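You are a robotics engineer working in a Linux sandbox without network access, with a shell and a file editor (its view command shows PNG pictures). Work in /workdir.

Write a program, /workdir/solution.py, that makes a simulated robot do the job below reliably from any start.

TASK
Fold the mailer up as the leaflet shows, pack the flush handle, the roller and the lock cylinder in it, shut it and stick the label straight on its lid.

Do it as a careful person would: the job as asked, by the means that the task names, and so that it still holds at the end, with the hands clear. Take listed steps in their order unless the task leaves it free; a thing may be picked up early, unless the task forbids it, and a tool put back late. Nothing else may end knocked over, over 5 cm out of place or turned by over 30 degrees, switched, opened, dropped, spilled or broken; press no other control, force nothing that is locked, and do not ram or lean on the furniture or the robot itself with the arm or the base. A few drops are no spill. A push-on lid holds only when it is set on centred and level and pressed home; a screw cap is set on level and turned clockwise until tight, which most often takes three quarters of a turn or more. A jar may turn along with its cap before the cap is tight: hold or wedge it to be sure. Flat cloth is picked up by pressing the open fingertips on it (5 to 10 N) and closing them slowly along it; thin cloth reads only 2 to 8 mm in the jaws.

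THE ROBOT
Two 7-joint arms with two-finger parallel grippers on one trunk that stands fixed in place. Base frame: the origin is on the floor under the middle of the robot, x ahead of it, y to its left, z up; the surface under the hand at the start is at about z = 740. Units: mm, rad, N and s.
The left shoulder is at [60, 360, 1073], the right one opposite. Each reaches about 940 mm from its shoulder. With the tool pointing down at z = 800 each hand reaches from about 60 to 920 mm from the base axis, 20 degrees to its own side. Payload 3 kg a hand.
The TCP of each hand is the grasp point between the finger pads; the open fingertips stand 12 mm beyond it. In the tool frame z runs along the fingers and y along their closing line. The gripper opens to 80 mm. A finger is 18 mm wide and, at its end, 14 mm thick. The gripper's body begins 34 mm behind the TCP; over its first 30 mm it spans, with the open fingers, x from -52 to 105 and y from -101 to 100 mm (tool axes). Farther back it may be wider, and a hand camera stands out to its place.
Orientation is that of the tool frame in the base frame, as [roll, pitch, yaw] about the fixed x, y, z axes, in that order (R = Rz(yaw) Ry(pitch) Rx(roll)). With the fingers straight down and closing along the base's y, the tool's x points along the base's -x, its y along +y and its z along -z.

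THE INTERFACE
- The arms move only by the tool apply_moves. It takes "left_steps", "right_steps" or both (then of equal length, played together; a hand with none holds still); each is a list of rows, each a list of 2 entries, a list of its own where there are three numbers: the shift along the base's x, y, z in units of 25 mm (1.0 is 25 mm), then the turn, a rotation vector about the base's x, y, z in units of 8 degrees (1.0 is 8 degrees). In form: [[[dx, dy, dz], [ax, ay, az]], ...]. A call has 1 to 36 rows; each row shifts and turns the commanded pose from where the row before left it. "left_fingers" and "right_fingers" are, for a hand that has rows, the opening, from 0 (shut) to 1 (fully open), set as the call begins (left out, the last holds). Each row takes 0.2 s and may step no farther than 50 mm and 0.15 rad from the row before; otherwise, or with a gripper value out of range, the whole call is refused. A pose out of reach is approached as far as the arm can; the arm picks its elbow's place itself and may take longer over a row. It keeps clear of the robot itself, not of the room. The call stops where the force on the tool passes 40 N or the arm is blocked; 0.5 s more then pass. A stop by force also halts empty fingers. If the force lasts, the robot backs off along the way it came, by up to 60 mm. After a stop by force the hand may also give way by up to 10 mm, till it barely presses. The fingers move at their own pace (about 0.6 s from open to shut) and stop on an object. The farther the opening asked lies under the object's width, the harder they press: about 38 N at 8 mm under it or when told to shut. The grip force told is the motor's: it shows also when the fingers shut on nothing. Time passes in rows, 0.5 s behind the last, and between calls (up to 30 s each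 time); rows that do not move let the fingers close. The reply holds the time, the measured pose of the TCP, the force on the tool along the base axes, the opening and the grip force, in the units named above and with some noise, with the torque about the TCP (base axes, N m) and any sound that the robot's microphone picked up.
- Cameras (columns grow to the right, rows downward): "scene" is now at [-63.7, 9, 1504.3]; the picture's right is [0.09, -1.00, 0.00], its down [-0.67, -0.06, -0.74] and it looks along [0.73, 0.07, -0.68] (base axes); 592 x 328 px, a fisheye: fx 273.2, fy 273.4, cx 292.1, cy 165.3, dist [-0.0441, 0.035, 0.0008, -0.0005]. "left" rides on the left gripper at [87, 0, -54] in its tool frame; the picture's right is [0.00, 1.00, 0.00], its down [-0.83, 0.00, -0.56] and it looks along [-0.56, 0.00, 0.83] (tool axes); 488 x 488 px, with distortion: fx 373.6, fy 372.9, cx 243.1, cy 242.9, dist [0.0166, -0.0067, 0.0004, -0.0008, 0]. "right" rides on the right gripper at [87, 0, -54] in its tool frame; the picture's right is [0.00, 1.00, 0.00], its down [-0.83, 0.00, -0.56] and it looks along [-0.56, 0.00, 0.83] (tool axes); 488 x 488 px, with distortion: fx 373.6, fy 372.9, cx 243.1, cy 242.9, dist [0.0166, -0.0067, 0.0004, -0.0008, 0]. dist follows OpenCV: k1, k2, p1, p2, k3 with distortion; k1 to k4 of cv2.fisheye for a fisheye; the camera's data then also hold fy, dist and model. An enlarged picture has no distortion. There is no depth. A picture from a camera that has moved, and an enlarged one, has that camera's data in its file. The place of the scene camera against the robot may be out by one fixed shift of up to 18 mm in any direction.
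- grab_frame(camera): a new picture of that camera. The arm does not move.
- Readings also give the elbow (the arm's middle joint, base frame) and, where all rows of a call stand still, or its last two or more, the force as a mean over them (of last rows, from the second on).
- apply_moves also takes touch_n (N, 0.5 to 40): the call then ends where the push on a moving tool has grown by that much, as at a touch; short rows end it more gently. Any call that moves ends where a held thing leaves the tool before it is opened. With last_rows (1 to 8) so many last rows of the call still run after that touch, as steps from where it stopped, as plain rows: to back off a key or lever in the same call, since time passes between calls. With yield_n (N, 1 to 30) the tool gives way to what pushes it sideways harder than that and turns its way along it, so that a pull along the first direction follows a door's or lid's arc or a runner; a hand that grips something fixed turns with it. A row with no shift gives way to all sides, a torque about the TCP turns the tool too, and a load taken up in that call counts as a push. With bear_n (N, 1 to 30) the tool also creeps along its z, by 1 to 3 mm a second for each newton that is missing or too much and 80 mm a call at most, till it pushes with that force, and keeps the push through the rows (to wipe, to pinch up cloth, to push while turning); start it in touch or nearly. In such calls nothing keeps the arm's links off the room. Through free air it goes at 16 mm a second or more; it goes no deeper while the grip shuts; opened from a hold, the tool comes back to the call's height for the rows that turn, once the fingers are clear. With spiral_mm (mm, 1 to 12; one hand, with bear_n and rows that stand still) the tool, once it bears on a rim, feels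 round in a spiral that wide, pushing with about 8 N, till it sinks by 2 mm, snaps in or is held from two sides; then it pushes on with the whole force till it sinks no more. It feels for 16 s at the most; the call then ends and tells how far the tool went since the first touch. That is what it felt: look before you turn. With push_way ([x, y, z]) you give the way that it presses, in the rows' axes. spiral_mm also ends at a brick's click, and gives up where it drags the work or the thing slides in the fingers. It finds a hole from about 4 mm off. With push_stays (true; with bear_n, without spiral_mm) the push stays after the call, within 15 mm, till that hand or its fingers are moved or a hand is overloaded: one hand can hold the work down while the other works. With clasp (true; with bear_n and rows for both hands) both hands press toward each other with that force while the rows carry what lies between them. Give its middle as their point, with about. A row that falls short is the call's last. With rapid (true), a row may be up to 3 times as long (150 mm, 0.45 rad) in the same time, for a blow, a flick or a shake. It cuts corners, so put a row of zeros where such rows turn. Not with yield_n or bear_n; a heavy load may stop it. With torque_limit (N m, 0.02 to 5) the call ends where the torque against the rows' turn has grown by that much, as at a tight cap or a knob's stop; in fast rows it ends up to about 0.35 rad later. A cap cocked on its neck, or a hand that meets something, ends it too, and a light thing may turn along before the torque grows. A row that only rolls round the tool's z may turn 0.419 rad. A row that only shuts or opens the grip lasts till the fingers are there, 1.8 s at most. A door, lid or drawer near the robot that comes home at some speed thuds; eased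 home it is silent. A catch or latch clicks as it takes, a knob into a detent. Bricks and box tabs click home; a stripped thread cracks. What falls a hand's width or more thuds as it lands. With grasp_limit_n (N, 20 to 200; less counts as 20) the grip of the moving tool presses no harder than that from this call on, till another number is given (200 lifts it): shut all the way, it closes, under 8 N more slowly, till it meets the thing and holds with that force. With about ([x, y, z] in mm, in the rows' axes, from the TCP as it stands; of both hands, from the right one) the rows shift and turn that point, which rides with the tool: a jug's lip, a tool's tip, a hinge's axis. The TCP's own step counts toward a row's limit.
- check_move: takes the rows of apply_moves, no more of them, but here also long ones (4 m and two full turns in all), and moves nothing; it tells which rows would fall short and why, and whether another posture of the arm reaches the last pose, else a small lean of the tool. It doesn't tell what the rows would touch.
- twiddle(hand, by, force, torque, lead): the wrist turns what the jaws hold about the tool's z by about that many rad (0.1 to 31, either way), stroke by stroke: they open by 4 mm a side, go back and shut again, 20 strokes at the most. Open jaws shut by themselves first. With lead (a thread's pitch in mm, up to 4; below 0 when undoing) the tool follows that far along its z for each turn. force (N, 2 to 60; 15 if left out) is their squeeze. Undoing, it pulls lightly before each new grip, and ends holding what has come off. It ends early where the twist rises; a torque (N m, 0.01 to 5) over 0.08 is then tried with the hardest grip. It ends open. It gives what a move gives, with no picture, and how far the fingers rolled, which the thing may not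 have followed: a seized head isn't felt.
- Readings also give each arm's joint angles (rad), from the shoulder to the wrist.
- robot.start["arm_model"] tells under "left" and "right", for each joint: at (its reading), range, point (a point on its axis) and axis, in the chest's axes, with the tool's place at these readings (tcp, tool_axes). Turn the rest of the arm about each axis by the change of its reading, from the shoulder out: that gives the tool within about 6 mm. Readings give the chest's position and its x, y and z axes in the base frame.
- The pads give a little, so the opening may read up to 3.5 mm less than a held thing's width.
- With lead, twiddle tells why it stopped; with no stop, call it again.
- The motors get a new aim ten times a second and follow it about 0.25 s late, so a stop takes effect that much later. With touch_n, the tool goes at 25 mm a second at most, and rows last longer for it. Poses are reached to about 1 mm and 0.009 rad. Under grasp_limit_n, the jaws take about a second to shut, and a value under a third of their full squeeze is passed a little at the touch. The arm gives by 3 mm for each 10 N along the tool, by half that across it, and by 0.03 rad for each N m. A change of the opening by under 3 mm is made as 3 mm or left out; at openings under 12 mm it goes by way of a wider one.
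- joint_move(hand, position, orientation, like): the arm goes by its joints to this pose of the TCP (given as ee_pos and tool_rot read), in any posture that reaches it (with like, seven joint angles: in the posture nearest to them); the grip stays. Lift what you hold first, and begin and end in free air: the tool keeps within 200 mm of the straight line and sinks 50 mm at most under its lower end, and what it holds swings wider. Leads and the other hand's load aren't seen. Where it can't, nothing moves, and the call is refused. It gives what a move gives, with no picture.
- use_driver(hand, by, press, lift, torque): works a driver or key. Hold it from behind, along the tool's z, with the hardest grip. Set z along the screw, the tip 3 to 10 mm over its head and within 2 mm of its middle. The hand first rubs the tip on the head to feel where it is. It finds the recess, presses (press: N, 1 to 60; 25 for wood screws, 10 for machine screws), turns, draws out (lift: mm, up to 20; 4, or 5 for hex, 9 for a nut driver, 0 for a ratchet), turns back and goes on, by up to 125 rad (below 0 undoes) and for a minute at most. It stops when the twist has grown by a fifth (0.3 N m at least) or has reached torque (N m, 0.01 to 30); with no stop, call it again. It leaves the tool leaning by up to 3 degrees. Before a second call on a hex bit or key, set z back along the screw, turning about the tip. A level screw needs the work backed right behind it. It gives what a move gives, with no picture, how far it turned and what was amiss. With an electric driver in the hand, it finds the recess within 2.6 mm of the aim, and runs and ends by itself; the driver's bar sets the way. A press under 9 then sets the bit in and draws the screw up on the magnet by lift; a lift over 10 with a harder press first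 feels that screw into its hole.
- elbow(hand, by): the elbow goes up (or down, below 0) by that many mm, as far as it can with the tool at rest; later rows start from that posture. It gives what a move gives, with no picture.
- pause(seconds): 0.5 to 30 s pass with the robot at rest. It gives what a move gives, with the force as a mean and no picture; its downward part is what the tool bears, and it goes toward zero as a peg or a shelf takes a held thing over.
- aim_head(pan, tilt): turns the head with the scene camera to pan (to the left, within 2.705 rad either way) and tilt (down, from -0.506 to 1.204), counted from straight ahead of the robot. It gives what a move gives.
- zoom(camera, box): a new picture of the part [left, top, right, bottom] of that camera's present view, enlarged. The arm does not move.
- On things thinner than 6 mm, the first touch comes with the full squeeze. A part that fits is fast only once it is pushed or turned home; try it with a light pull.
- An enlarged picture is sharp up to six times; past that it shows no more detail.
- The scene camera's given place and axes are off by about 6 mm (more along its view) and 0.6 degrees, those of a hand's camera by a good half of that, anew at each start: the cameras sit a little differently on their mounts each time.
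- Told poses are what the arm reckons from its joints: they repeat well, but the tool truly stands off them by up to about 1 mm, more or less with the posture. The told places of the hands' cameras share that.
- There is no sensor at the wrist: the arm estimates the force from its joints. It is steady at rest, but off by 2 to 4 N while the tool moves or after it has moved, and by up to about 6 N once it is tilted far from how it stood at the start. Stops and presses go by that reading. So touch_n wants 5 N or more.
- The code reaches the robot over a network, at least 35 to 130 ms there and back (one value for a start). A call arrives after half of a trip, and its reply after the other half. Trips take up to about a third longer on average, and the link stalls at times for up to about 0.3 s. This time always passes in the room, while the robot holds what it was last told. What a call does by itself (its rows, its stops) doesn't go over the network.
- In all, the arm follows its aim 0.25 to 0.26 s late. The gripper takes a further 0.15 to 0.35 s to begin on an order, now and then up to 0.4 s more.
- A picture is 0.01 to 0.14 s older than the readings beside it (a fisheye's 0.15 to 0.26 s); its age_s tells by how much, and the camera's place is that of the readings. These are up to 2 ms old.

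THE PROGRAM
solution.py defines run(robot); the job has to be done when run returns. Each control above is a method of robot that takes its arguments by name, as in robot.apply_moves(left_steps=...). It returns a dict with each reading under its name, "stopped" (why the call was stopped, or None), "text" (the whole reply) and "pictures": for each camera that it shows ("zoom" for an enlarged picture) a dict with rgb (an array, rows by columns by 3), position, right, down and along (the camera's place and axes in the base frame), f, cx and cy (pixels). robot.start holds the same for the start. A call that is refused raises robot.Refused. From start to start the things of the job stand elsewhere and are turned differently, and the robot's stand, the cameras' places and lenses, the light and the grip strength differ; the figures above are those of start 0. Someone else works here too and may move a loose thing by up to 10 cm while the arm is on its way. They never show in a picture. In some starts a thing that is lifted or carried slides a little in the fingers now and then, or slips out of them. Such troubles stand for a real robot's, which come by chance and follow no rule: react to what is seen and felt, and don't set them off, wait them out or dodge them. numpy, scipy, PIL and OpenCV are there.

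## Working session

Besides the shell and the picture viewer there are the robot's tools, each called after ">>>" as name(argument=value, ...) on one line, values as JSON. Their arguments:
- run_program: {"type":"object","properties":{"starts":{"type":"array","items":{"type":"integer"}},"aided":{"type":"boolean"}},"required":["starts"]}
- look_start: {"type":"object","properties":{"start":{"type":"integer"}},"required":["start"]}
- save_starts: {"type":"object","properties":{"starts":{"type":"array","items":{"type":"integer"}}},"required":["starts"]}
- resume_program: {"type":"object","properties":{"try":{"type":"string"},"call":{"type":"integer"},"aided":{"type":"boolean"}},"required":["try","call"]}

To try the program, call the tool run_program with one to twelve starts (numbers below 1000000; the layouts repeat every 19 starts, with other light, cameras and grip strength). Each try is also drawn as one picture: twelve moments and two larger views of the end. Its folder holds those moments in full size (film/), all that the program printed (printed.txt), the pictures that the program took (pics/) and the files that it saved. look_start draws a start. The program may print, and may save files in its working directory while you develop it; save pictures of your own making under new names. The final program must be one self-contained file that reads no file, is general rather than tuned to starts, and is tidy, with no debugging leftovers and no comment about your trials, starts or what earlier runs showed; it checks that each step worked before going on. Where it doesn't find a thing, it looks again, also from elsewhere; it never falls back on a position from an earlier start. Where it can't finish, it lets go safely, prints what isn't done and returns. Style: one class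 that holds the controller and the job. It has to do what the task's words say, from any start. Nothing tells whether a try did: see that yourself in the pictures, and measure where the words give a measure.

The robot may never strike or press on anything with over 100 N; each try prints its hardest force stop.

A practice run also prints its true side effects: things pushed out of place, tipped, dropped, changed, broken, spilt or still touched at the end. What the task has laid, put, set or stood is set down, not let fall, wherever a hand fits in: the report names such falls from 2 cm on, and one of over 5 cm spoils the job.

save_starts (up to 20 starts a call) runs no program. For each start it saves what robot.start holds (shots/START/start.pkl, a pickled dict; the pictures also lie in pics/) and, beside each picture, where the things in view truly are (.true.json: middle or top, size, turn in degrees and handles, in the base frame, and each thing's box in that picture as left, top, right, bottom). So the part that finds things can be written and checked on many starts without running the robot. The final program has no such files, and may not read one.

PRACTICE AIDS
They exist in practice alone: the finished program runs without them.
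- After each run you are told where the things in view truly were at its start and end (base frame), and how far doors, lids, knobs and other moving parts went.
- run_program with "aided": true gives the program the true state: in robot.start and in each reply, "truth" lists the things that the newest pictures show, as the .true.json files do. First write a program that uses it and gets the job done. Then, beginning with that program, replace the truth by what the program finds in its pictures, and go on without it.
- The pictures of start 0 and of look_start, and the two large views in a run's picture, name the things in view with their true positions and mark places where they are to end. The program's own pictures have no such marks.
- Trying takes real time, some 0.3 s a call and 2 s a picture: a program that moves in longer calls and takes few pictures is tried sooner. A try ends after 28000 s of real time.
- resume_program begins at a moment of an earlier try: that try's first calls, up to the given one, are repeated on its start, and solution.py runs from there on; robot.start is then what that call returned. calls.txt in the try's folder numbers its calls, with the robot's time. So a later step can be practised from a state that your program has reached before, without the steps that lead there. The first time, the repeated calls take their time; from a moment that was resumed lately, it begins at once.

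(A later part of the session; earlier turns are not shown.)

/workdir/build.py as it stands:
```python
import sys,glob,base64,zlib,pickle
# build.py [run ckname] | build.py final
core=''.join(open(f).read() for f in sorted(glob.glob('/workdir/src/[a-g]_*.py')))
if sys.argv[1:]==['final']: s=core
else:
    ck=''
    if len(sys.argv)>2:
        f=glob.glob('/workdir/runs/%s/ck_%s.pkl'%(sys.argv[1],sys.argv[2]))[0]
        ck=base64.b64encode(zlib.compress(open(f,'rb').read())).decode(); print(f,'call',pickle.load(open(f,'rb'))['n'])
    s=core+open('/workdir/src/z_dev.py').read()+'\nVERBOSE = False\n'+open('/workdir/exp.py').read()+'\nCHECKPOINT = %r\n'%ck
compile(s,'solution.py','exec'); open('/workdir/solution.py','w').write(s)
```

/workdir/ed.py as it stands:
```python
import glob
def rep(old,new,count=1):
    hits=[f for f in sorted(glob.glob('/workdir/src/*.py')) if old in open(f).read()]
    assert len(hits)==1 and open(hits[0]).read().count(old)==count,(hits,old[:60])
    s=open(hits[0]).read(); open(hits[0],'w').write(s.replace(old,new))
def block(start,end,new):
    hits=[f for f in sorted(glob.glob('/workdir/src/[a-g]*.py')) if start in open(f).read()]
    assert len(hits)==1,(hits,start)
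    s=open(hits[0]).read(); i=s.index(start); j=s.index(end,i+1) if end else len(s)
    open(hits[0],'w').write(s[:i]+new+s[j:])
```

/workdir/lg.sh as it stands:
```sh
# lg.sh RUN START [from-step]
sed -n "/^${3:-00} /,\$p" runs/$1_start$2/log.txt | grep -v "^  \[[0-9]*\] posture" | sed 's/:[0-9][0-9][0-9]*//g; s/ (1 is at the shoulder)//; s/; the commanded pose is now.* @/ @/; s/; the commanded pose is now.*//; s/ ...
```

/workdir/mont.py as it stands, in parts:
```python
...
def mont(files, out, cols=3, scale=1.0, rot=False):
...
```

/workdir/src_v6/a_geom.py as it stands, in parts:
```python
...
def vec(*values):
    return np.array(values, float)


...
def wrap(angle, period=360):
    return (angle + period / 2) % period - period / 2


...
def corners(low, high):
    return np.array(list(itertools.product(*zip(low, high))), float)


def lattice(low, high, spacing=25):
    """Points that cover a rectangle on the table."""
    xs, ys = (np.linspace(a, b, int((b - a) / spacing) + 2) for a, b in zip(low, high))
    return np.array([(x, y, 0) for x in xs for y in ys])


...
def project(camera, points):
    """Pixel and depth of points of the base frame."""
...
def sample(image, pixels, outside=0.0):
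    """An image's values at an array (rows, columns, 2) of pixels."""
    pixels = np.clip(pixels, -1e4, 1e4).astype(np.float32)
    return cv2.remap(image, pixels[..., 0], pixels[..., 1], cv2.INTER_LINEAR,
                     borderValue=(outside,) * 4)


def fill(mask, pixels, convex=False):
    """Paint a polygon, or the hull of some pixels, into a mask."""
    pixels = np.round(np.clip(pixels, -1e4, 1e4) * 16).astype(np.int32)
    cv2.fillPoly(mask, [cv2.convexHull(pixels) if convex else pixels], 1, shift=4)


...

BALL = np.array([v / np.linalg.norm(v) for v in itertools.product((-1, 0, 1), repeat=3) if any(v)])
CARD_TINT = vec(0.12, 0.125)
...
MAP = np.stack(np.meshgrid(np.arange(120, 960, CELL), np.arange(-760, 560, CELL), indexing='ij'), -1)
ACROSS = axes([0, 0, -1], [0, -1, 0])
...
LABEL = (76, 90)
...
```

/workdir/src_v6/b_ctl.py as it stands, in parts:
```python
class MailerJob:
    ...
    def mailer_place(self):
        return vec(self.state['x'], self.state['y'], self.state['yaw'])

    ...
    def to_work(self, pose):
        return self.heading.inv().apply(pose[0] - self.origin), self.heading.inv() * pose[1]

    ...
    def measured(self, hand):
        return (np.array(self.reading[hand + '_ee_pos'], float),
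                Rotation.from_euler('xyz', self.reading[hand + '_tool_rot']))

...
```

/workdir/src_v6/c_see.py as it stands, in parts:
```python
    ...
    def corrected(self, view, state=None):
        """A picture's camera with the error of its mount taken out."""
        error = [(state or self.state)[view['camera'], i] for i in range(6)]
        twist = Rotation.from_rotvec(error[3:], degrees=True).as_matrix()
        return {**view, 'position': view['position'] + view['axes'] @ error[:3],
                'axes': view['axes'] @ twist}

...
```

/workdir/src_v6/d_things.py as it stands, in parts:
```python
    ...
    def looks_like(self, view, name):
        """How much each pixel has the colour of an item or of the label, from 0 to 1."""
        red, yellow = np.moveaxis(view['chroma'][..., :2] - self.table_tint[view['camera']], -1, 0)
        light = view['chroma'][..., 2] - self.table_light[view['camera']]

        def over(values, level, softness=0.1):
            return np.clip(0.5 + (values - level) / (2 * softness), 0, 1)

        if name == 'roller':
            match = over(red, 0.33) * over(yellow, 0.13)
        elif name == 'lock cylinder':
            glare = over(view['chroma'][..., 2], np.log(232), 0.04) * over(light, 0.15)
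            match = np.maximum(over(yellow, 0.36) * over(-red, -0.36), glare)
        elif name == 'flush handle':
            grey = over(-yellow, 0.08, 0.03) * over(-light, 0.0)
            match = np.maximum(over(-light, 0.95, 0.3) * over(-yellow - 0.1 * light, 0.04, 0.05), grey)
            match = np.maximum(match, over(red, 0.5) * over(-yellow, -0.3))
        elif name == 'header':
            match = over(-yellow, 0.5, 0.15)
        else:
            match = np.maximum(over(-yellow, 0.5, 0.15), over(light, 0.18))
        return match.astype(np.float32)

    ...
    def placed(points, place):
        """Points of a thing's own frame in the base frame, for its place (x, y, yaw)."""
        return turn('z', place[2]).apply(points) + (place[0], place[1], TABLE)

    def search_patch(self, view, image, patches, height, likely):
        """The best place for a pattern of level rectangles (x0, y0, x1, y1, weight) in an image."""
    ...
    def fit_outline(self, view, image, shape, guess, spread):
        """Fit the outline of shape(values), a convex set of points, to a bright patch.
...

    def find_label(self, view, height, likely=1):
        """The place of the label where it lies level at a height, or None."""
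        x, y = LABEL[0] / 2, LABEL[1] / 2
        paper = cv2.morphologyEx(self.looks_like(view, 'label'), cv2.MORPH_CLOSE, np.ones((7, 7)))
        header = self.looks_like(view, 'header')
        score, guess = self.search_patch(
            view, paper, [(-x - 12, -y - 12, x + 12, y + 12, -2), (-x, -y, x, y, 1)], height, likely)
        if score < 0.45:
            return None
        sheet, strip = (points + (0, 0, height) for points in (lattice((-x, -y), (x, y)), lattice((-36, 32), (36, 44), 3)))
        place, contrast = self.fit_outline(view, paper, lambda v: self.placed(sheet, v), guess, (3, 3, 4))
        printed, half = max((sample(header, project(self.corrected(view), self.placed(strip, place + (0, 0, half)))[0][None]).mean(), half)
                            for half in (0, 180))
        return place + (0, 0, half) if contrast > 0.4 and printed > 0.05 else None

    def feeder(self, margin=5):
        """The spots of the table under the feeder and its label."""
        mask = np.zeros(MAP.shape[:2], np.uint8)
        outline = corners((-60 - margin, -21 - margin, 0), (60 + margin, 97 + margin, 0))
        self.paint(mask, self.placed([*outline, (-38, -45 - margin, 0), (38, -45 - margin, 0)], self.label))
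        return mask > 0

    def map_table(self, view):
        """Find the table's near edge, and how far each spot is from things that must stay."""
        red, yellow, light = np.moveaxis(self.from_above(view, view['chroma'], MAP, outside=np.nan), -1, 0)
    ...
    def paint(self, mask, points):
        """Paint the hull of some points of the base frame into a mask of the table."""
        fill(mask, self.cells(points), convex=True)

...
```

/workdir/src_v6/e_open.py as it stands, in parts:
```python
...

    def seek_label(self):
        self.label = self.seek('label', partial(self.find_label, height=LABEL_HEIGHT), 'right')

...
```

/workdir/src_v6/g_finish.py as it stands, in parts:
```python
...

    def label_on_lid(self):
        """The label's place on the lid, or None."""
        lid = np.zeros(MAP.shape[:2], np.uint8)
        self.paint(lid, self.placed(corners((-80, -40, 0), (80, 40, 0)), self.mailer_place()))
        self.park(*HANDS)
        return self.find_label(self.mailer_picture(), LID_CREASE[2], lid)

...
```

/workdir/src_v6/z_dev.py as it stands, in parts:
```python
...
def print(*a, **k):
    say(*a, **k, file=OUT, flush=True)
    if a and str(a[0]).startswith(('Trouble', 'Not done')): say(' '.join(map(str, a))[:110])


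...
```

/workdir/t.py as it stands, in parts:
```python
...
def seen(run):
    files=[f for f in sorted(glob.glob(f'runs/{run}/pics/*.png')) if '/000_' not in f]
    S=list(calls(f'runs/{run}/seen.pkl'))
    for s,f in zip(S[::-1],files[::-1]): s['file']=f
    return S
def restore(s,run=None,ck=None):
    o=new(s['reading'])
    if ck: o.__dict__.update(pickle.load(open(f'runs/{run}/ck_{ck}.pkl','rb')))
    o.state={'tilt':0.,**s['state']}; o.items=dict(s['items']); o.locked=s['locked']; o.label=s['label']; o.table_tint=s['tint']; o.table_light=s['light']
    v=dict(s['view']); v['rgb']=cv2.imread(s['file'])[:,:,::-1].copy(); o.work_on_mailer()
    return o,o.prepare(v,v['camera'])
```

```bash
cd /workdir && cat t.py mont.py | head -60; ls runs/103_start2489/pics | grep png | head -20; W=230 sh lg.sh 103 2502 21
```

```text
from off import *
def calls(p):
    f=open(p,'rb')
    try:
        while True: yield pickle.load(f)
    except EOFError: return
if __name__=='__main__':
  for k in (0,1,4,5):
    st=pickle.load(open(f'shots/{k}/start.pkl','rb')); o=new(st); o.arms=st['arm_model']; o.chest=vec(*st['chest position'])
    prev=st
    print('start',k)
    for n,name,a,r,w in calls(f'runs/089_start{k}/calls.pkl'):
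        if name=='apply_moves':
            for h in HANDS:
                steps=a[h+'_steps']
                if np.abs(np.array(steps)).sum()<0.1: continue
                o.reading=prev; p,R=o.measured(h); poses=[]
                for d,t in steps: p=p+25*np.array(d); R=Rotation.from_rotvec(8*np.array(t),degrees=True)*R; poses.append((p,R))
                q,e=o.follow(h,vec(*prev[h+'_joint angles']),poses); qt=vec(*r[h+'_joint angles'])
                if np.abs(q-qt).max()>0.12: print(n,h[0],np.round(prev[h+'_joint angles'],1),'->',qt.round(1),'pred',q.round(1),'e %.2f'%e,'dt %.1f/%.1f'%(r['time']-prev['time'],len(steps)*.2+.6))
        prev=r
def seen(run):
    files=[f for f in sorted(glob.glob(f'runs/{run}/pics/*.png')) if '/000_' not in f]
    S=list(calls(f'runs/{run}/seen.pkl'))
    for s,f in zip(S[::-1],files[::-1]): s['file']=f
    return S
def restore(s,run=None,ck=None):
    o=new(s['reading'])
    if ck: o.__dict__.update(pickle.load(open(f'runs/{run}/ck_{ck}.pkl','rb')))
    o.state={'tilt':0.,**s['state']}; o.items=dict(s['items']); o.locked=s['locked']; o.label=s['label']; o.table_tint=s['tint']; o.table_light=s['light']
    v=dict(s['view']); v['rgb']=cv2.imread(s['file'])[:,:,::-1].copy(); o.work_on_mailer()
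    return o,o.prepare(v,v['camera'])
import cv2, numpy as np, sys
def mont(files, out, cols=3, scale=1.0, rot=False):
    a=[cv2.imread(f) for f in files]
    if rot: a=[cv2.rotate(x,cv2.ROTATE_180) for x in a]
    a=[cv2.resize(x,None,fx=scale,fy=scale,interpolation=cv2.INTER_AREA if scale<1 else cv2.INTER_CUBIC) for x in a]
    for x,f in zip(a,files): cv2.putText(x,f.split('/')[-1][:-4],(3,14),cv2.FONT_HERSHEY_SIMPLEX,0.5,(0,255,255),1)
    h=max(x.shape[0] for x in a); w=max(x.shape[1] for x in a)
    a=[np.pad(x,((0,h-x.shape[0]),(0,w-x.shape[1]),(0,0))) for x in a]
    while len(a)%cols: a.append(a[0]*0)
    cv2.imwrite(out,np.vstack([np.hstack(a[i:i+cols]) for i in range(0,len(a),cols)]))
if __name__=='__main__':
    mont(sys.argv[4:],sys.argv[1],int(sys.argv[2]),abs(float(sys.argv[3])),float(sys.argv[3])<0)
000_left.png
000_right.png
000_scene.png
003_scene.png
006_left.png
010_left.png
015_right.png
018_right.png
021_zoom.png
022_zoom.png
023_zoom.png
024_zoom.png
027_right.png
032_right.png
037_right.png
041_zoom.png
042_zoom.png
045_right.png
050_right.png
055_right.png
21 sticking the label on @483 t=1020 cpu=30
  [484] label 60.5 None (array([398.6, -21.7,  75. ]), -93.0, 0, 'rel -1') 
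  [485] label 75.0 None ([405.0, -416.0, 815.0], -93.0, 0, 'rel -1') 
  [488] label 75.0 [ 405.4 -416.5  266.5] ([405.0, -416.0, 815.0], -93.0, 0, 'rel -1') mine -1.5
  [494] label 75.0 [ 403.4 -419.1  266.9] ([405.0, -416.0, 815.0], -93.0, 0, 'rel -1') mine -1.1
  hold (45, -1)
  [509] STOP stopped in row 10 (right hand): the force on the tool changed by as much as was asked; the @ lay_label < lay_label < put_label_on
        r p[ 17. -22.  88.] e[  0.4   0.3 -11. ] F[ 2. -3.  2.] o0.4 q[ 1.8  0.6 -1.1  2.6  2.4  0.9  0.3]
  [514] label 60.5 [466.7 -32.1 268.1] (array([14.6, 26.6, 61. ]), -92.0, 2, 'rel 0') mine 0.2
  [515] look 0.66 moved[1.  0.4 0.1] err[0.5 1.  0.3]  
22 pressing the label down @515 t=1081 cpu=33
  [516] label 60.5 [466.5 -32.2 268.1] (array([16.3, 25. , 61. ]), -92.0, 2, 'rel 0') mine -0.2
  [521] STOP stopped in row 5 (right hand): the force on the tool changed by as much as was asked; the  @ press_label
        r p[15. 61. 75.] e[ 0.8  0.7 -4.6] F[ 0. -0. -0.] o24.5 q[ 0.9  0.5 -0.2  2.2  0.2  0.5  0.5]
  [524] STOP stopped in row 5 (right hand): the force on the tool changed by as much as was asked; the  @ press_label
        r p[14. 42. 75.] e[-0.8 -0.2 -3.9] F[-0. -2.  2.] o24.5 q[ 0.9  0.4 -0.2  2.3  0.2  0.5  0.6]
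  [527] STOP stopped in row 5 (right hand): the force on the tool changed by as much as was asked; the  @ press_label
        r p[15. 24. 74.] e[ 0.5 -0.2 -4.2] F[ 0. -1.  2.] o24.5 q[ 0.9  0.4 -0.2  2.3  0.2  0.4  0.6]
  [530] STOP stopped in row 5 (right hand): the force on the tool changed by as much as was asked; the  @ press_label
        r p[14.  6. 74.] e[-0.1 -0.4 -4.4] F[-1. -0.  1.] o24.5 q[ 0.9  0.4 -0.2  2.4  0.2  0.4  0.6]
  [533] STOP stopped in row 5 (right hand): the force on the tool changed by as much as was asked; the  @ press_label
        r p[ 14. -12.  73.] e[-0.4 -0.1 -4.7] F[-0.  0.  1.] o24.5 q[ 1.   0.4 -0.2  2.4  0.2  0.4  0.6]
  [536] look 0.72 moved[-0.5 -1.  -0.3] err[0.7 2.7 0.3]  
end @536 t=1106
```

```bash
cd /workdir && P=runs/103_start2489/pics; python3 mont.py v.png 2 1 $P/022_zoom.png $P/027_right.png; cat > g1.py <<'E'
from t import *
for run in sys.argv[1:]:
  for s in seen(run):
    if 'seek' in s['where'] or 'label' in s['where']:
        if 'label' not in s['truth'] : continue
        o,v=restore(s); T=s['truth']['label']; h=T['centre'][2]-740
        x,y=38,45
        m=np.zeros(v['rgb'].shape[:2],np.uint8); fill(m,project(o.corrected(v),o.placed(corners((-34,-41,h),(34,28,h)),(*T['centre'][:2],T['yaw'])))[0],True)
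        m=(m>0)&~v['hidden']
        if m.sum()<20: continue
        L=v['chroma'][...,2][m]-o.table_light[v['camera']]; c=v['chroma'][...,:2][m]-o.table_tint[v['camera']]
        top=L>np.percentile(L,50)
        print(run,s['view']['n'],v['camera'],'h',h,'table %.0f'%(np.exp(o.table_light[v['camera']])-4),'light %.2f'%np.percentile(L,75),'tint',np.median(c[top],0).round(3),o.table_tint[v['camera']].round(2))
        if s['view']['n']>35 and '2489' in run: break
E
python3 g1.py 103_start2489 103_start2502 103_start2499
```

```text
103_start2489 21 scene h 75.0 table 203 light 0.12 tint [-0.04 -0.12] [0.08 0.13]
103_start2489 24 right h 75.0 table 219 light 0.14 tint [-0.08 -0.14] [0.08 0.14]
103_start2489 36 scene h 75.0 table 203 light 0.12 tint [-0.04 -0.12] [0.08 0.13]
103_start2502 21 scene h 75.0 table 140 light 0.29 tint [-0.03 -0.12] [0.07 0.13]
103_start2502 23 scene h 75.0 table 140 light 0.29 tint [-0.03 -0.12] [0.07 0.13]
103_start2502 24 scene h 75.0 table 140 light 0.29 tint [-0.03 -0.12] [0.07 0.13]
103_start2502 25 scene h 75.0 table 140 light 0.29 tint [-0.03 -0.12] [0.07 0.13]
103_start2502 485 scene h 75.0 table 140 light 0.23 tint [-0.03 -0.12] [0.07 0.13]
103_start2502 488 right h 75.0 table 155 light 0.31 tint [-0.03 -0.11] [0.06 0.11]
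103_start2502 494 right h 75.0 table 155 light 0.27 tint [-0.04 -0.12] [0.06 0.11]
103_start2502 514 scene h 61.0 table 140 light 0.55 tint [-0.06 -0.12] [0.07 0.13]
103_start2502 516 scene h 61.0 table 140 light 0.55 tint [-0.06 -0.12] [0.07 0.13]
103_start2499 21 scene h 75.0 table 162 light 0.41 tint [-0.04 -0.06] [0.04 0.05]
103_start2499 23 scene h 75.0 table 162 light 0.41 tint [-0.03 -0.06] [0.04 0.05]
103_start2499 24 scene h 75.0 table 162 light 0.41 tint [-0.04 -0.06] [0.04 0.05]
103_start2499 25 scene h 75.0 table 162 light 0.41 tint [-0.04 -0.06] [0.04 0.05]
103_start2499 487 scene h 75.0 table 162 light 0.41 tint [-0.03 -0.06] [0.04 0.05]
103_start2499 491 right h 75.0 table 160 light 0.38 tint [-0.03 -0.06] [-0.    0.02]
103_start2499 509 scene h 60.0 table 162 light 0.42 tint [-0.04 -0.05] [0.04 0.05]
103_start2499 511 scene h 60.0 table 162 light 0.42 tint [-0.04 -0.05] [0.04 0.05]
```

View /workdir/v.png

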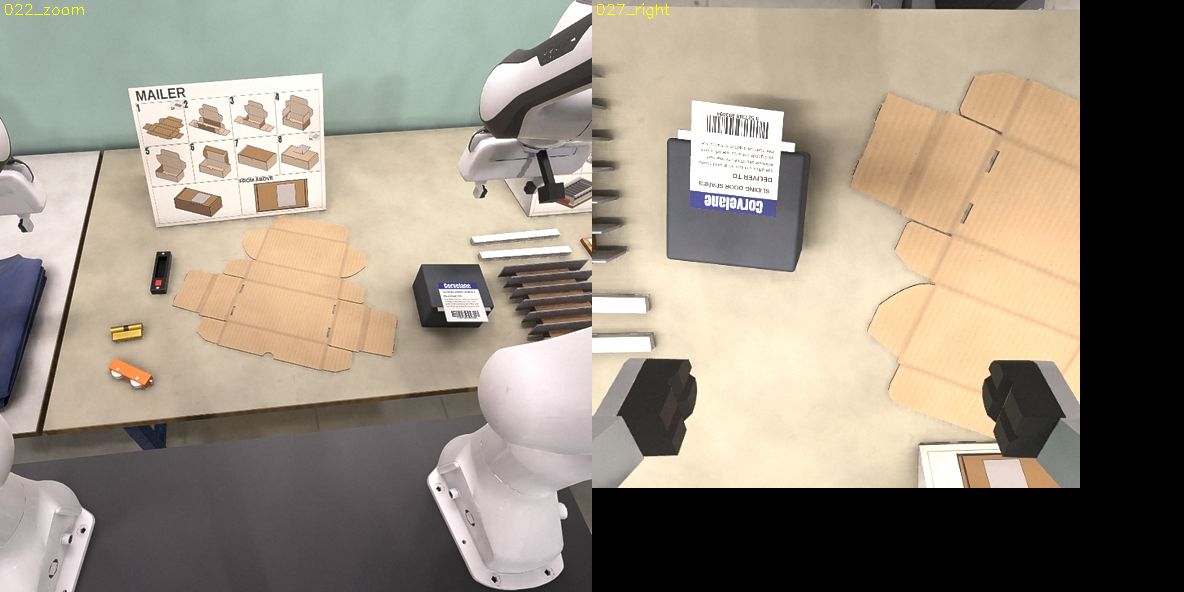

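```bash
cd /workdir && for s in 2499 2494 2502 2506 2490 2495 2497 2501 2504 2507; do echo $s $(grep -h "^  hold" runs/103_start$s/log.txt) $(grep -A1 "STOP.*lay_label" runs/103_start$s/log.txt | tail -1 | cut -c1-75) $(grep "label 60.5 \[" runs/103_start$s/log.txt | tail -1 | sed 's/.*array//'); done; cat c2.py; python3 c2.py 103_start2502 490 512 right | cut -c1-200; python3 c2.py 103_start2492 78 84 left | cut -c1-220
```

```text
2499 hold (0, 1) r p[ 19. -22. 83.] e[ 0.8 0.2 -14.8] F[1. 2. 1.] o0.2 q[-0.6 1 ([18.7, 2.2, 60. ]), -97.0, 2, 'rel 0') mine 0.1
2494 hold (20, 1) r p[ 17. -22. 82.] e[ 0.3 0.4 -15.7] F[2. 0. 1.] o0.4 q[-0.8 1 ([21.9, 1.4, 60. ]), -93.0, 2, 'rel -1') mine -0.7
2502 hold (45, -1) r p[ 17. -22. 88.] e[ 0.4 0.3 -11. ] F[ 2. -3. 2.] o0.4 q[ 1.8 ([16.3, 25. , 61. ]), -92.0, 2, 'rel 0') mine -0.2
2506 hold (25, -1) r p[ 17. -23. 85.] e[ -0.2 -0.6 -13.2] F[-2. 1. -1.] o0.3 q[-0.9 ([16.1, 1.8, 61. ]), -98.0, 2, 'rel 0') mine 0.1
2490 hold (45, -1) r p[ 16. -23. 86.] e[ -0.4 -0.8 -12.2] F[ 0. -2. -1.] o0.3 q[ 2.2 ([14.8, 1.2, 60. ]), -98.0, 2, 'rel 0') mine 0.1
2495 hold (45, -1) r p[ 16. -22. 86.] e[ -0.3 0.2 -12.8] F[-1. -2. 4.] o0.3 q[ 2. ([16.6, 1. , 60. ]), -91.0, 2, 'rel 0') mine 0.2
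2497 hold (0, 1) r p[ 19. -22. 85.] e[ 0.7 0.6 -13. ] F[ 1. -1. 2.] o0.2 q[-0.7 ([20.8, 0.5, 60. ]), -94.0, 2, 'rel 0') mine 0.3
2501 hold (45, -1) r p[ 17. -23. 86.] e[ 1.2 -0.6 -12.5] F[-0. -0. 1.] o0.4 q[ 2. ([18.5, 1.3, 61. ]), -95.0, 1, 'rel 0') mine 0.1
2504 hold (0, 1) r p[ 18. -22. 85.] e[ -0.4 0.4 -12.7] F[ 1. -1. 0.] o0.3 q[-0.6 ([20. , 2.5, 60. ]), -94.0, 2, 'rel 0') mine -0.5
2507 hold (0, 1) r p[ 18. -21. 86.] e[ 0.5 0.9 -11.8] F[-0. -1. 3.] o0.2 q[-0.7 ([21.1, 3.5, 61. ]), -94.0, 2, 'rel -1') mine -0.2
import sys
from t import *
run=sys.argv[1]; a,b=int(sys.argv[2]),int(sys.argv[3])
for n,name,k,r,w in calls(f'runs/{run}/calls.pkl'):
    if a<=n<=b:
        print(n,name,len(k.get('left_steps',[])),{x:round(k[x]*80) for x in k if 'fingers' in x},'|',' | '.join('%s %s o%.1f F%s'%(h[0],np.round(r[h+'_ee_pos']),r[h+'_opening'],np.round(r[h+'_force'])) for h in (sys.argv[4:] or ['left'])),(r['stopped'] or '')[:50],w[:50])
490 joint_move 0 {} | r [ 480. -418.  980.] o79.6 F[-3.  1.  0.]  park_in:447 < park_in:2076 < suit:548 < suit:2080
493 apply_moves 15 {'right_fingers': 56} | r [ 355. -442.  846.] o55.8 F[-3. -4.  2.]  travel:557 < peel_label:1866 < put_label_on:1907
495 apply_moves 7 {} | r [ 376. -417.  823.] o55.8 F[-2. -3. -1.]  peel_label:1872 < put_label_on:1907
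496 apply_moves 10 {} | r [ 384. -417.  846.] o55.8 F[-2. -3. -0.]  peel_label:1873 < put_label_on:1907
497 apply_moves 3 {'right_fingers': 44} | r [ 381. -417.  846.] o43.6 F[-3. -4.  0.]  peel_label:1875 < put_label_on:1907
498 apply_moves 4 {'right_fingers': 30} | r [ 378. -417.  843.] o29.5 F[-3. -2.  0.]  peel_label:1875 < put_label_on:1907
499 apply_moves 4 {'right_fingers': 14} | r [ 373. -416.  838.] o13.7 F[-2. -3. -1.]  peel_label:1875 < put_label_on:1907
500 apply_moves 5 {'right_fingers': 0} | r [ 370. -416.  837.] o0.4 F[ 1. -3.  2.]  peel_label:1877 < put_label_on:1907
501 apply_moves 19 {'right_fingers': 0} | r [ 402. -418.  927.] o0.4 F[-1. -2. -1.]  peel_label:1878 < put_label_on:1907
502 apply_moves 15 {} | r [ 480. -420.  980.] o0.4 F[-1.  0.  1.]  park:565 < suit:547 < suit:2080 < travel:556
503 joint_move 0 {} | r [ 480. -418.  980.] o0.4 F[-2. -0.  1.]  park_in:447 < park_in:2076 < suit:548 < suit:2080
505 apply_moves 15 {'right_fingers': 0} | r [437. -35. 920.] o0.4 F[-2. -3. -1.]  travel:557 < approach:1073 < lay_label:1886 < lay_
507 apply_moves 9 {} | r [438. -34. 885.] o0.4 F[-2. -3.  0.]  lay_label:1887 < lay_label:2144 < put_label_on:190
508 apply_moves 15 {} | r [418. -34. 839.] o0.4 F[-3. -1.  1.]  lay_label:1888 < lay_label:2144 < put_label_on:190
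509 apply_moves 12 {} | r [418. -34. 828.] o0.4 F[-3. -2.  2.] stopped in row 10 (right hand): the force on the t lay_label:1889 < lay_label:2144 < put_label_on:190
510 apply_moves 4 {'right_fingers': 16} | r [426. -34. 832.] o16.6 F[-2. -2. -1.]  lay_label:1891 < lay_label:2144 < put_label_on:190
511 apply_moves 10 {} | r [386. -33. 832.] o16.6 F[-2. -3.  1.]  lay_label:1892 < lay_label:2144 < put_label_on:190
512 apply_moves 2 {} | r [386. -33. 881.] o16.6 F[-2. -2. -1.]  lay_label:1893 < lay_label:2144 < put_label_on:190
79 apply_moves 14 {'left_fingers': 0, 'right_fingers': 0} | l [680.  95. 813.] o0.0 F[-2. -1. -1.]  travel:557 < approach:1073 < slide_blank:1368 < ma
81 apply_moves 3 {} | l [679.  96. 761.] o0.0 F[ 1. -1.  2.]  slide_blank:1370 < make_room:1125
82 apply_moves 3 {} | l [679.  95. 752.] o0.0 F[ 0. -1.  4.]  slide_blank:1371 < make_room:1125
83 apply_moves 2 {} | l [676.  91. 752.] o0.0 F[1. 0. 2.]  slide_blank:1372 < make_room:1125
84 apply_moves 36 {} | l [403. 155. 752.] o0.0 F[ 0. -0.  0.] stopped in row 36 (left hand): the force on the to slide_blank:1373 < make_room:1125
```

>>> save_starts(starts=[3000,3001,3002,3003,3004,3005,3006,3007,3008,3009,3010,3011,3012,3013,3014,3015,3016,3017,3018,3019])

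```text
shots/3000: start.pkl, pics/000_scene.true.json, pics/000_right.true.json, pics/000_left.true.json
shots/3001: start.pkl, pics/000_scene.true.json, pics/000_right.true.json, pics/000_left.true.json
shots/3002: start.pkl, pics/000_scene.true.json, pics/000_right.true.json, pics/000_left.true.json
shots/3003: start.pkl, pics/000_scene.true.json, pics/000_right.true.json, pics/000_left.true.json
shots/3004: start.pkl, pics/000_scene.true.json, pics/000_right.true.json, pics/000_left.true.json
shots/3005: start.pkl, pics/000_scene.true.json, pics/000_right.true.json, pics/000_left.true.json
shots/3006: start.pkl, pics/000_scene.true.json, pics/000_right.true.json, pics/000_left.true.json
shots/3007: start.pkl, pics/000_scene.true.json, pics/000_right.true.json, pics/000_left.true.json
shots/3008: start.pkl, pics/000_scene.true.json, pics/000_right.true.json, pics/000_left.true.json
shots/3009: start.pkl, pics/000_scene.true.json, pics/000_right.true.json, pics/000_left.true.json
shots/3010: start.pkl, pics/000_scene.true.json, pics/000_right.true.json, pics/000_left.true.json
shots/3011: start.pkl, pics/000_scene.true.json, pics/000_right.true.json, pics/000_left.true.json
shots/3012: start.pkl, pics/000_scene.true.json, pics/000_right.true.json, pics/000_left.true.json
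shots/3013: start.pkl, pics/000_scene.true.json, pics/000_right.true.json, pics/000_left.true.json
shots/3014: start.pkl, pics/000_scene.true.json, pics/000_right.true.json, pics/000_left.true.json
shots/3015: start.pkl, pics/000_scene.true.json, pics/000_right.true.json, pics/000_left.true.json
shots/3016: start.pkl, pics/000_scene.true.json, pics/000_right.true.json, pics/000_left.true.json
shots/3017: start.pkl, pics/000_scene.true.json, pics/000_right.true.json, pics/000_left.true.json
shots/3018: start.pkl, pics/000_scene.true.json, pics/000_right.true.json, pics/000_left.true.json
shots/3019: start.pkl, pics/000_scene.true.json, pics/000_right.true.json, pics/000_left.true.json
```

```bash
cd /workdir && cat > g2.py <<'E'
from t import *
from mont import mont
F=[]
for run in sys.argv[1:]:
  for s in seen(run):
    if 'lay_label' in s['where']:
        T=s['truth'].get('label'); o,v=restore(s); print(run,s['view']['n'],s['file'],T and (o.to_work((vec(*T['centre']),ACROSS))[0],T['tilt'],T['yaw']), o.to_work(o.measured('right'))[0], (o.to_work(o.measured('right'))[1].apply([0,0,1])).round(2)); F.append(s['file'])
  F.append(seen(run)[-1]['file'])
mont(F[:6],'v.png',3,0.8)
E
python3 g2.py 103_start2502 103_start2490 103_start2495 103_start2501 103_start2499 103_start2494 103_start2506 103_start2497
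```

```text
(no output)
```

View /workdir/v.png

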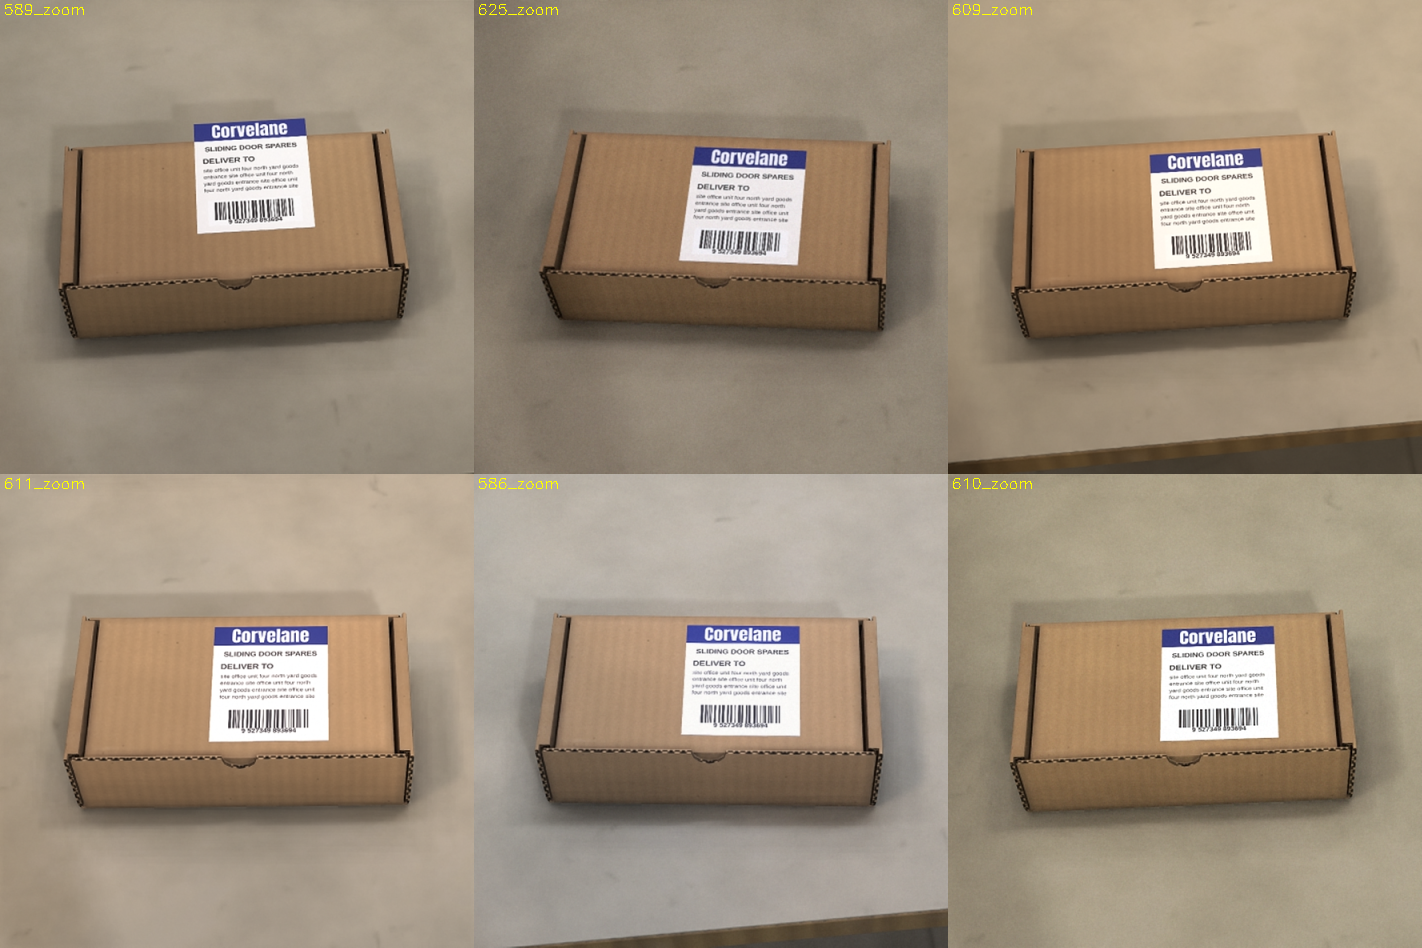

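```bash
cd /workdir && cat > g3.py <<'E'
# label regression on saved pictures
from t import *
import time
for run in sys.argv[1:]:
  run=run.replace('runs/','')
  for s in seen(run):
    w=s['where']
    if not ('seek_label' in w or 'label_on_lid' in w or w.startswith('picture') and 'peel_label' in w.split('<')[1] or 'put_label_on' in w.split('<')[2:3]): continue
    if s['view']['n']>35 and '2489' in run: break
    o,v=restore(s); T=s['truth'].get('label'); lid='label_on_lid' in w
    t0=time.time()
    if lid:
        m=np.zeros(MAP.shape[:2],np.uint8); o.paint(m,o.placed(corners((-80,-40,0),(80,40,0)),o.mailer_place())); r=o.find_label(v,60.5,m)
        if T and T['centre'][2]>805: T=None
    else: r=o.find_label(v,75.)
    e=None if r is None else 'FALSE' if T is None else np.r_[r[:2]-T['centre'][:2],wrap(r[2]-T['yaw'])].round(1)
    bad=(r is None and T) or (r is not None and (T is None or np.abs(e).max()>3.5))
    print('BAD' if bad else 'ok ',run,s['view']['n'],v['camera'],'lid' if lid else '',e,getattr(o,'dbg',''),'%.1fs'%(time.time()-t0))
E
cat > p4.py <<'E'
from ed import *
block("    def find_label(self, view, height, likely=1):","    def feeder(self",'''    def find_label(self, view, height, likely=1):
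        """The place of the label where it lies level at a height, or None.

        The paper is brighter in blue than the table, by more or less with the camera's exposure.
        """
        x, y = LABEL[0] / 2, LABEL[1] / 2
        sheet, strip = (points + (0, 0, height) for points in (lattice((-x, -y), (x, y)), lattice((-36, 32), (36, 44), 3)))
        header, camera = self.looks_like(view, 'header'), view['camera']
        blue = view['chroma'] @ (0, -1, 1) + self.table_tint[camera][1] - self.table_light[camera]
        best = (0.4, None)
        for level in (0.1, 0.18, 0.3):
            paper = cv2.morphologyEx(np.maximum(header, over(blue, level, level / 2.5)), cv2.MORPH_CLOSE, np.ones((7, 7)))
            score, guess = self.search_patch(
                view, paper, [(-x - 12, -y - 12, x + 12, y + 12, -2), (-x, -y, x, y, 1)], height, likely)
            if score > 0.45:
                place, contrast = self.fit_outline(view, paper, lambda v: self.placed(sheet, v), guess, (3, 3, 4))
                for place in (place, place + (0, 0, 180)):
                    printed = sample(header, project(self.corrected(view), self.placed(strip, place))[0][None]).mean()
                    if printed > 0.05 and contrast + printed / 4 > best[0]:
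                        best = (contrast + printed / 4, place)
                        self.dbg = (level, round(score, 2), round(contrast, 2), round(printed, 2))
        return best[1]

''')
rep('''
        def over(values, level, softness=0.1):
            return np.clip(0.5 + (values - level) / (2 * softness), 0, 1)

''','')
rep('''        elif name == 'header':
            match = over(-yellow, 0.5, 0.15)
        else:
            match = np.maximum(over(-yellow, 0.5, 0.15), over(light, 0.18))
        return match.astype(np.float32)''','''        else:
            match = over(-yellow, 0.5, 0.15)
        return match''')
rep("of an item or of the label, from","of an item or of the label's header, from")
rep('''BALL = np''','''def over(values, level, softness=0.1):
    """How far some values lie over a level, from 0 to 1."""
    return np.clip(0.5 + (values - level) / (2 * softness), 0, 1).astype(np.float32)


BALL = np''')
E
python3 p4.py; cat off.py | head -20; python3 build.py; (python3 g3.py runs/103_start* runs/098_start* > o1.txt 2>&1 &) ; sleep 45; cat o1.txt
```

```text
# offline harness
import json,pickle,glob,time,sys
exec(open('/workdir/src/a_geom.py').read())
np.set_printoptions(precision=2,suppress=True,linewidth=200)
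exec(''.join(open(f).read() for f in sorted(glob.glob('/workdir/src/[b-g]_*.py'))))
ARMS=pickle.load(open('/workdir/shots/8/start.pkl','rb'))['arm_model']
class Off(MailerJob):
    def __init__(s): s.work_in(0,0,-90)
from dev import load
def measured(s,h): return np.array(s.reading[h+'_ee_pos']), Rotation.from_euler('xyz',s.reading[h+'_tool_rot'])
Off.measured=measured
def new(reading=None):
    o=Off(); o.arms=ARMS; o.chest=vec(0,0,1073); o.reading=reading; o.table_tint={}; o.table_light={}; o.items={}
    o.state={'x':450.,'y':0.,'yaw':-90.,'tilt':0.,**{n:0. for n in CREASES},**{(c,i):0. for c in ('scene',)+HANDS for i in range(6)}}
    return o
def shot(k):
    st=pickle.load(open(f'/workdir/shots/{k}/start.pkl','rb')); o=new(st)
    T={}
    for c in ('left','right','scene'): T.update({t['name']:t for t in json.load(open(f'/workdir/shots/{k}/pics/000_{c}.true.json'))['things']})
    return o,T
```

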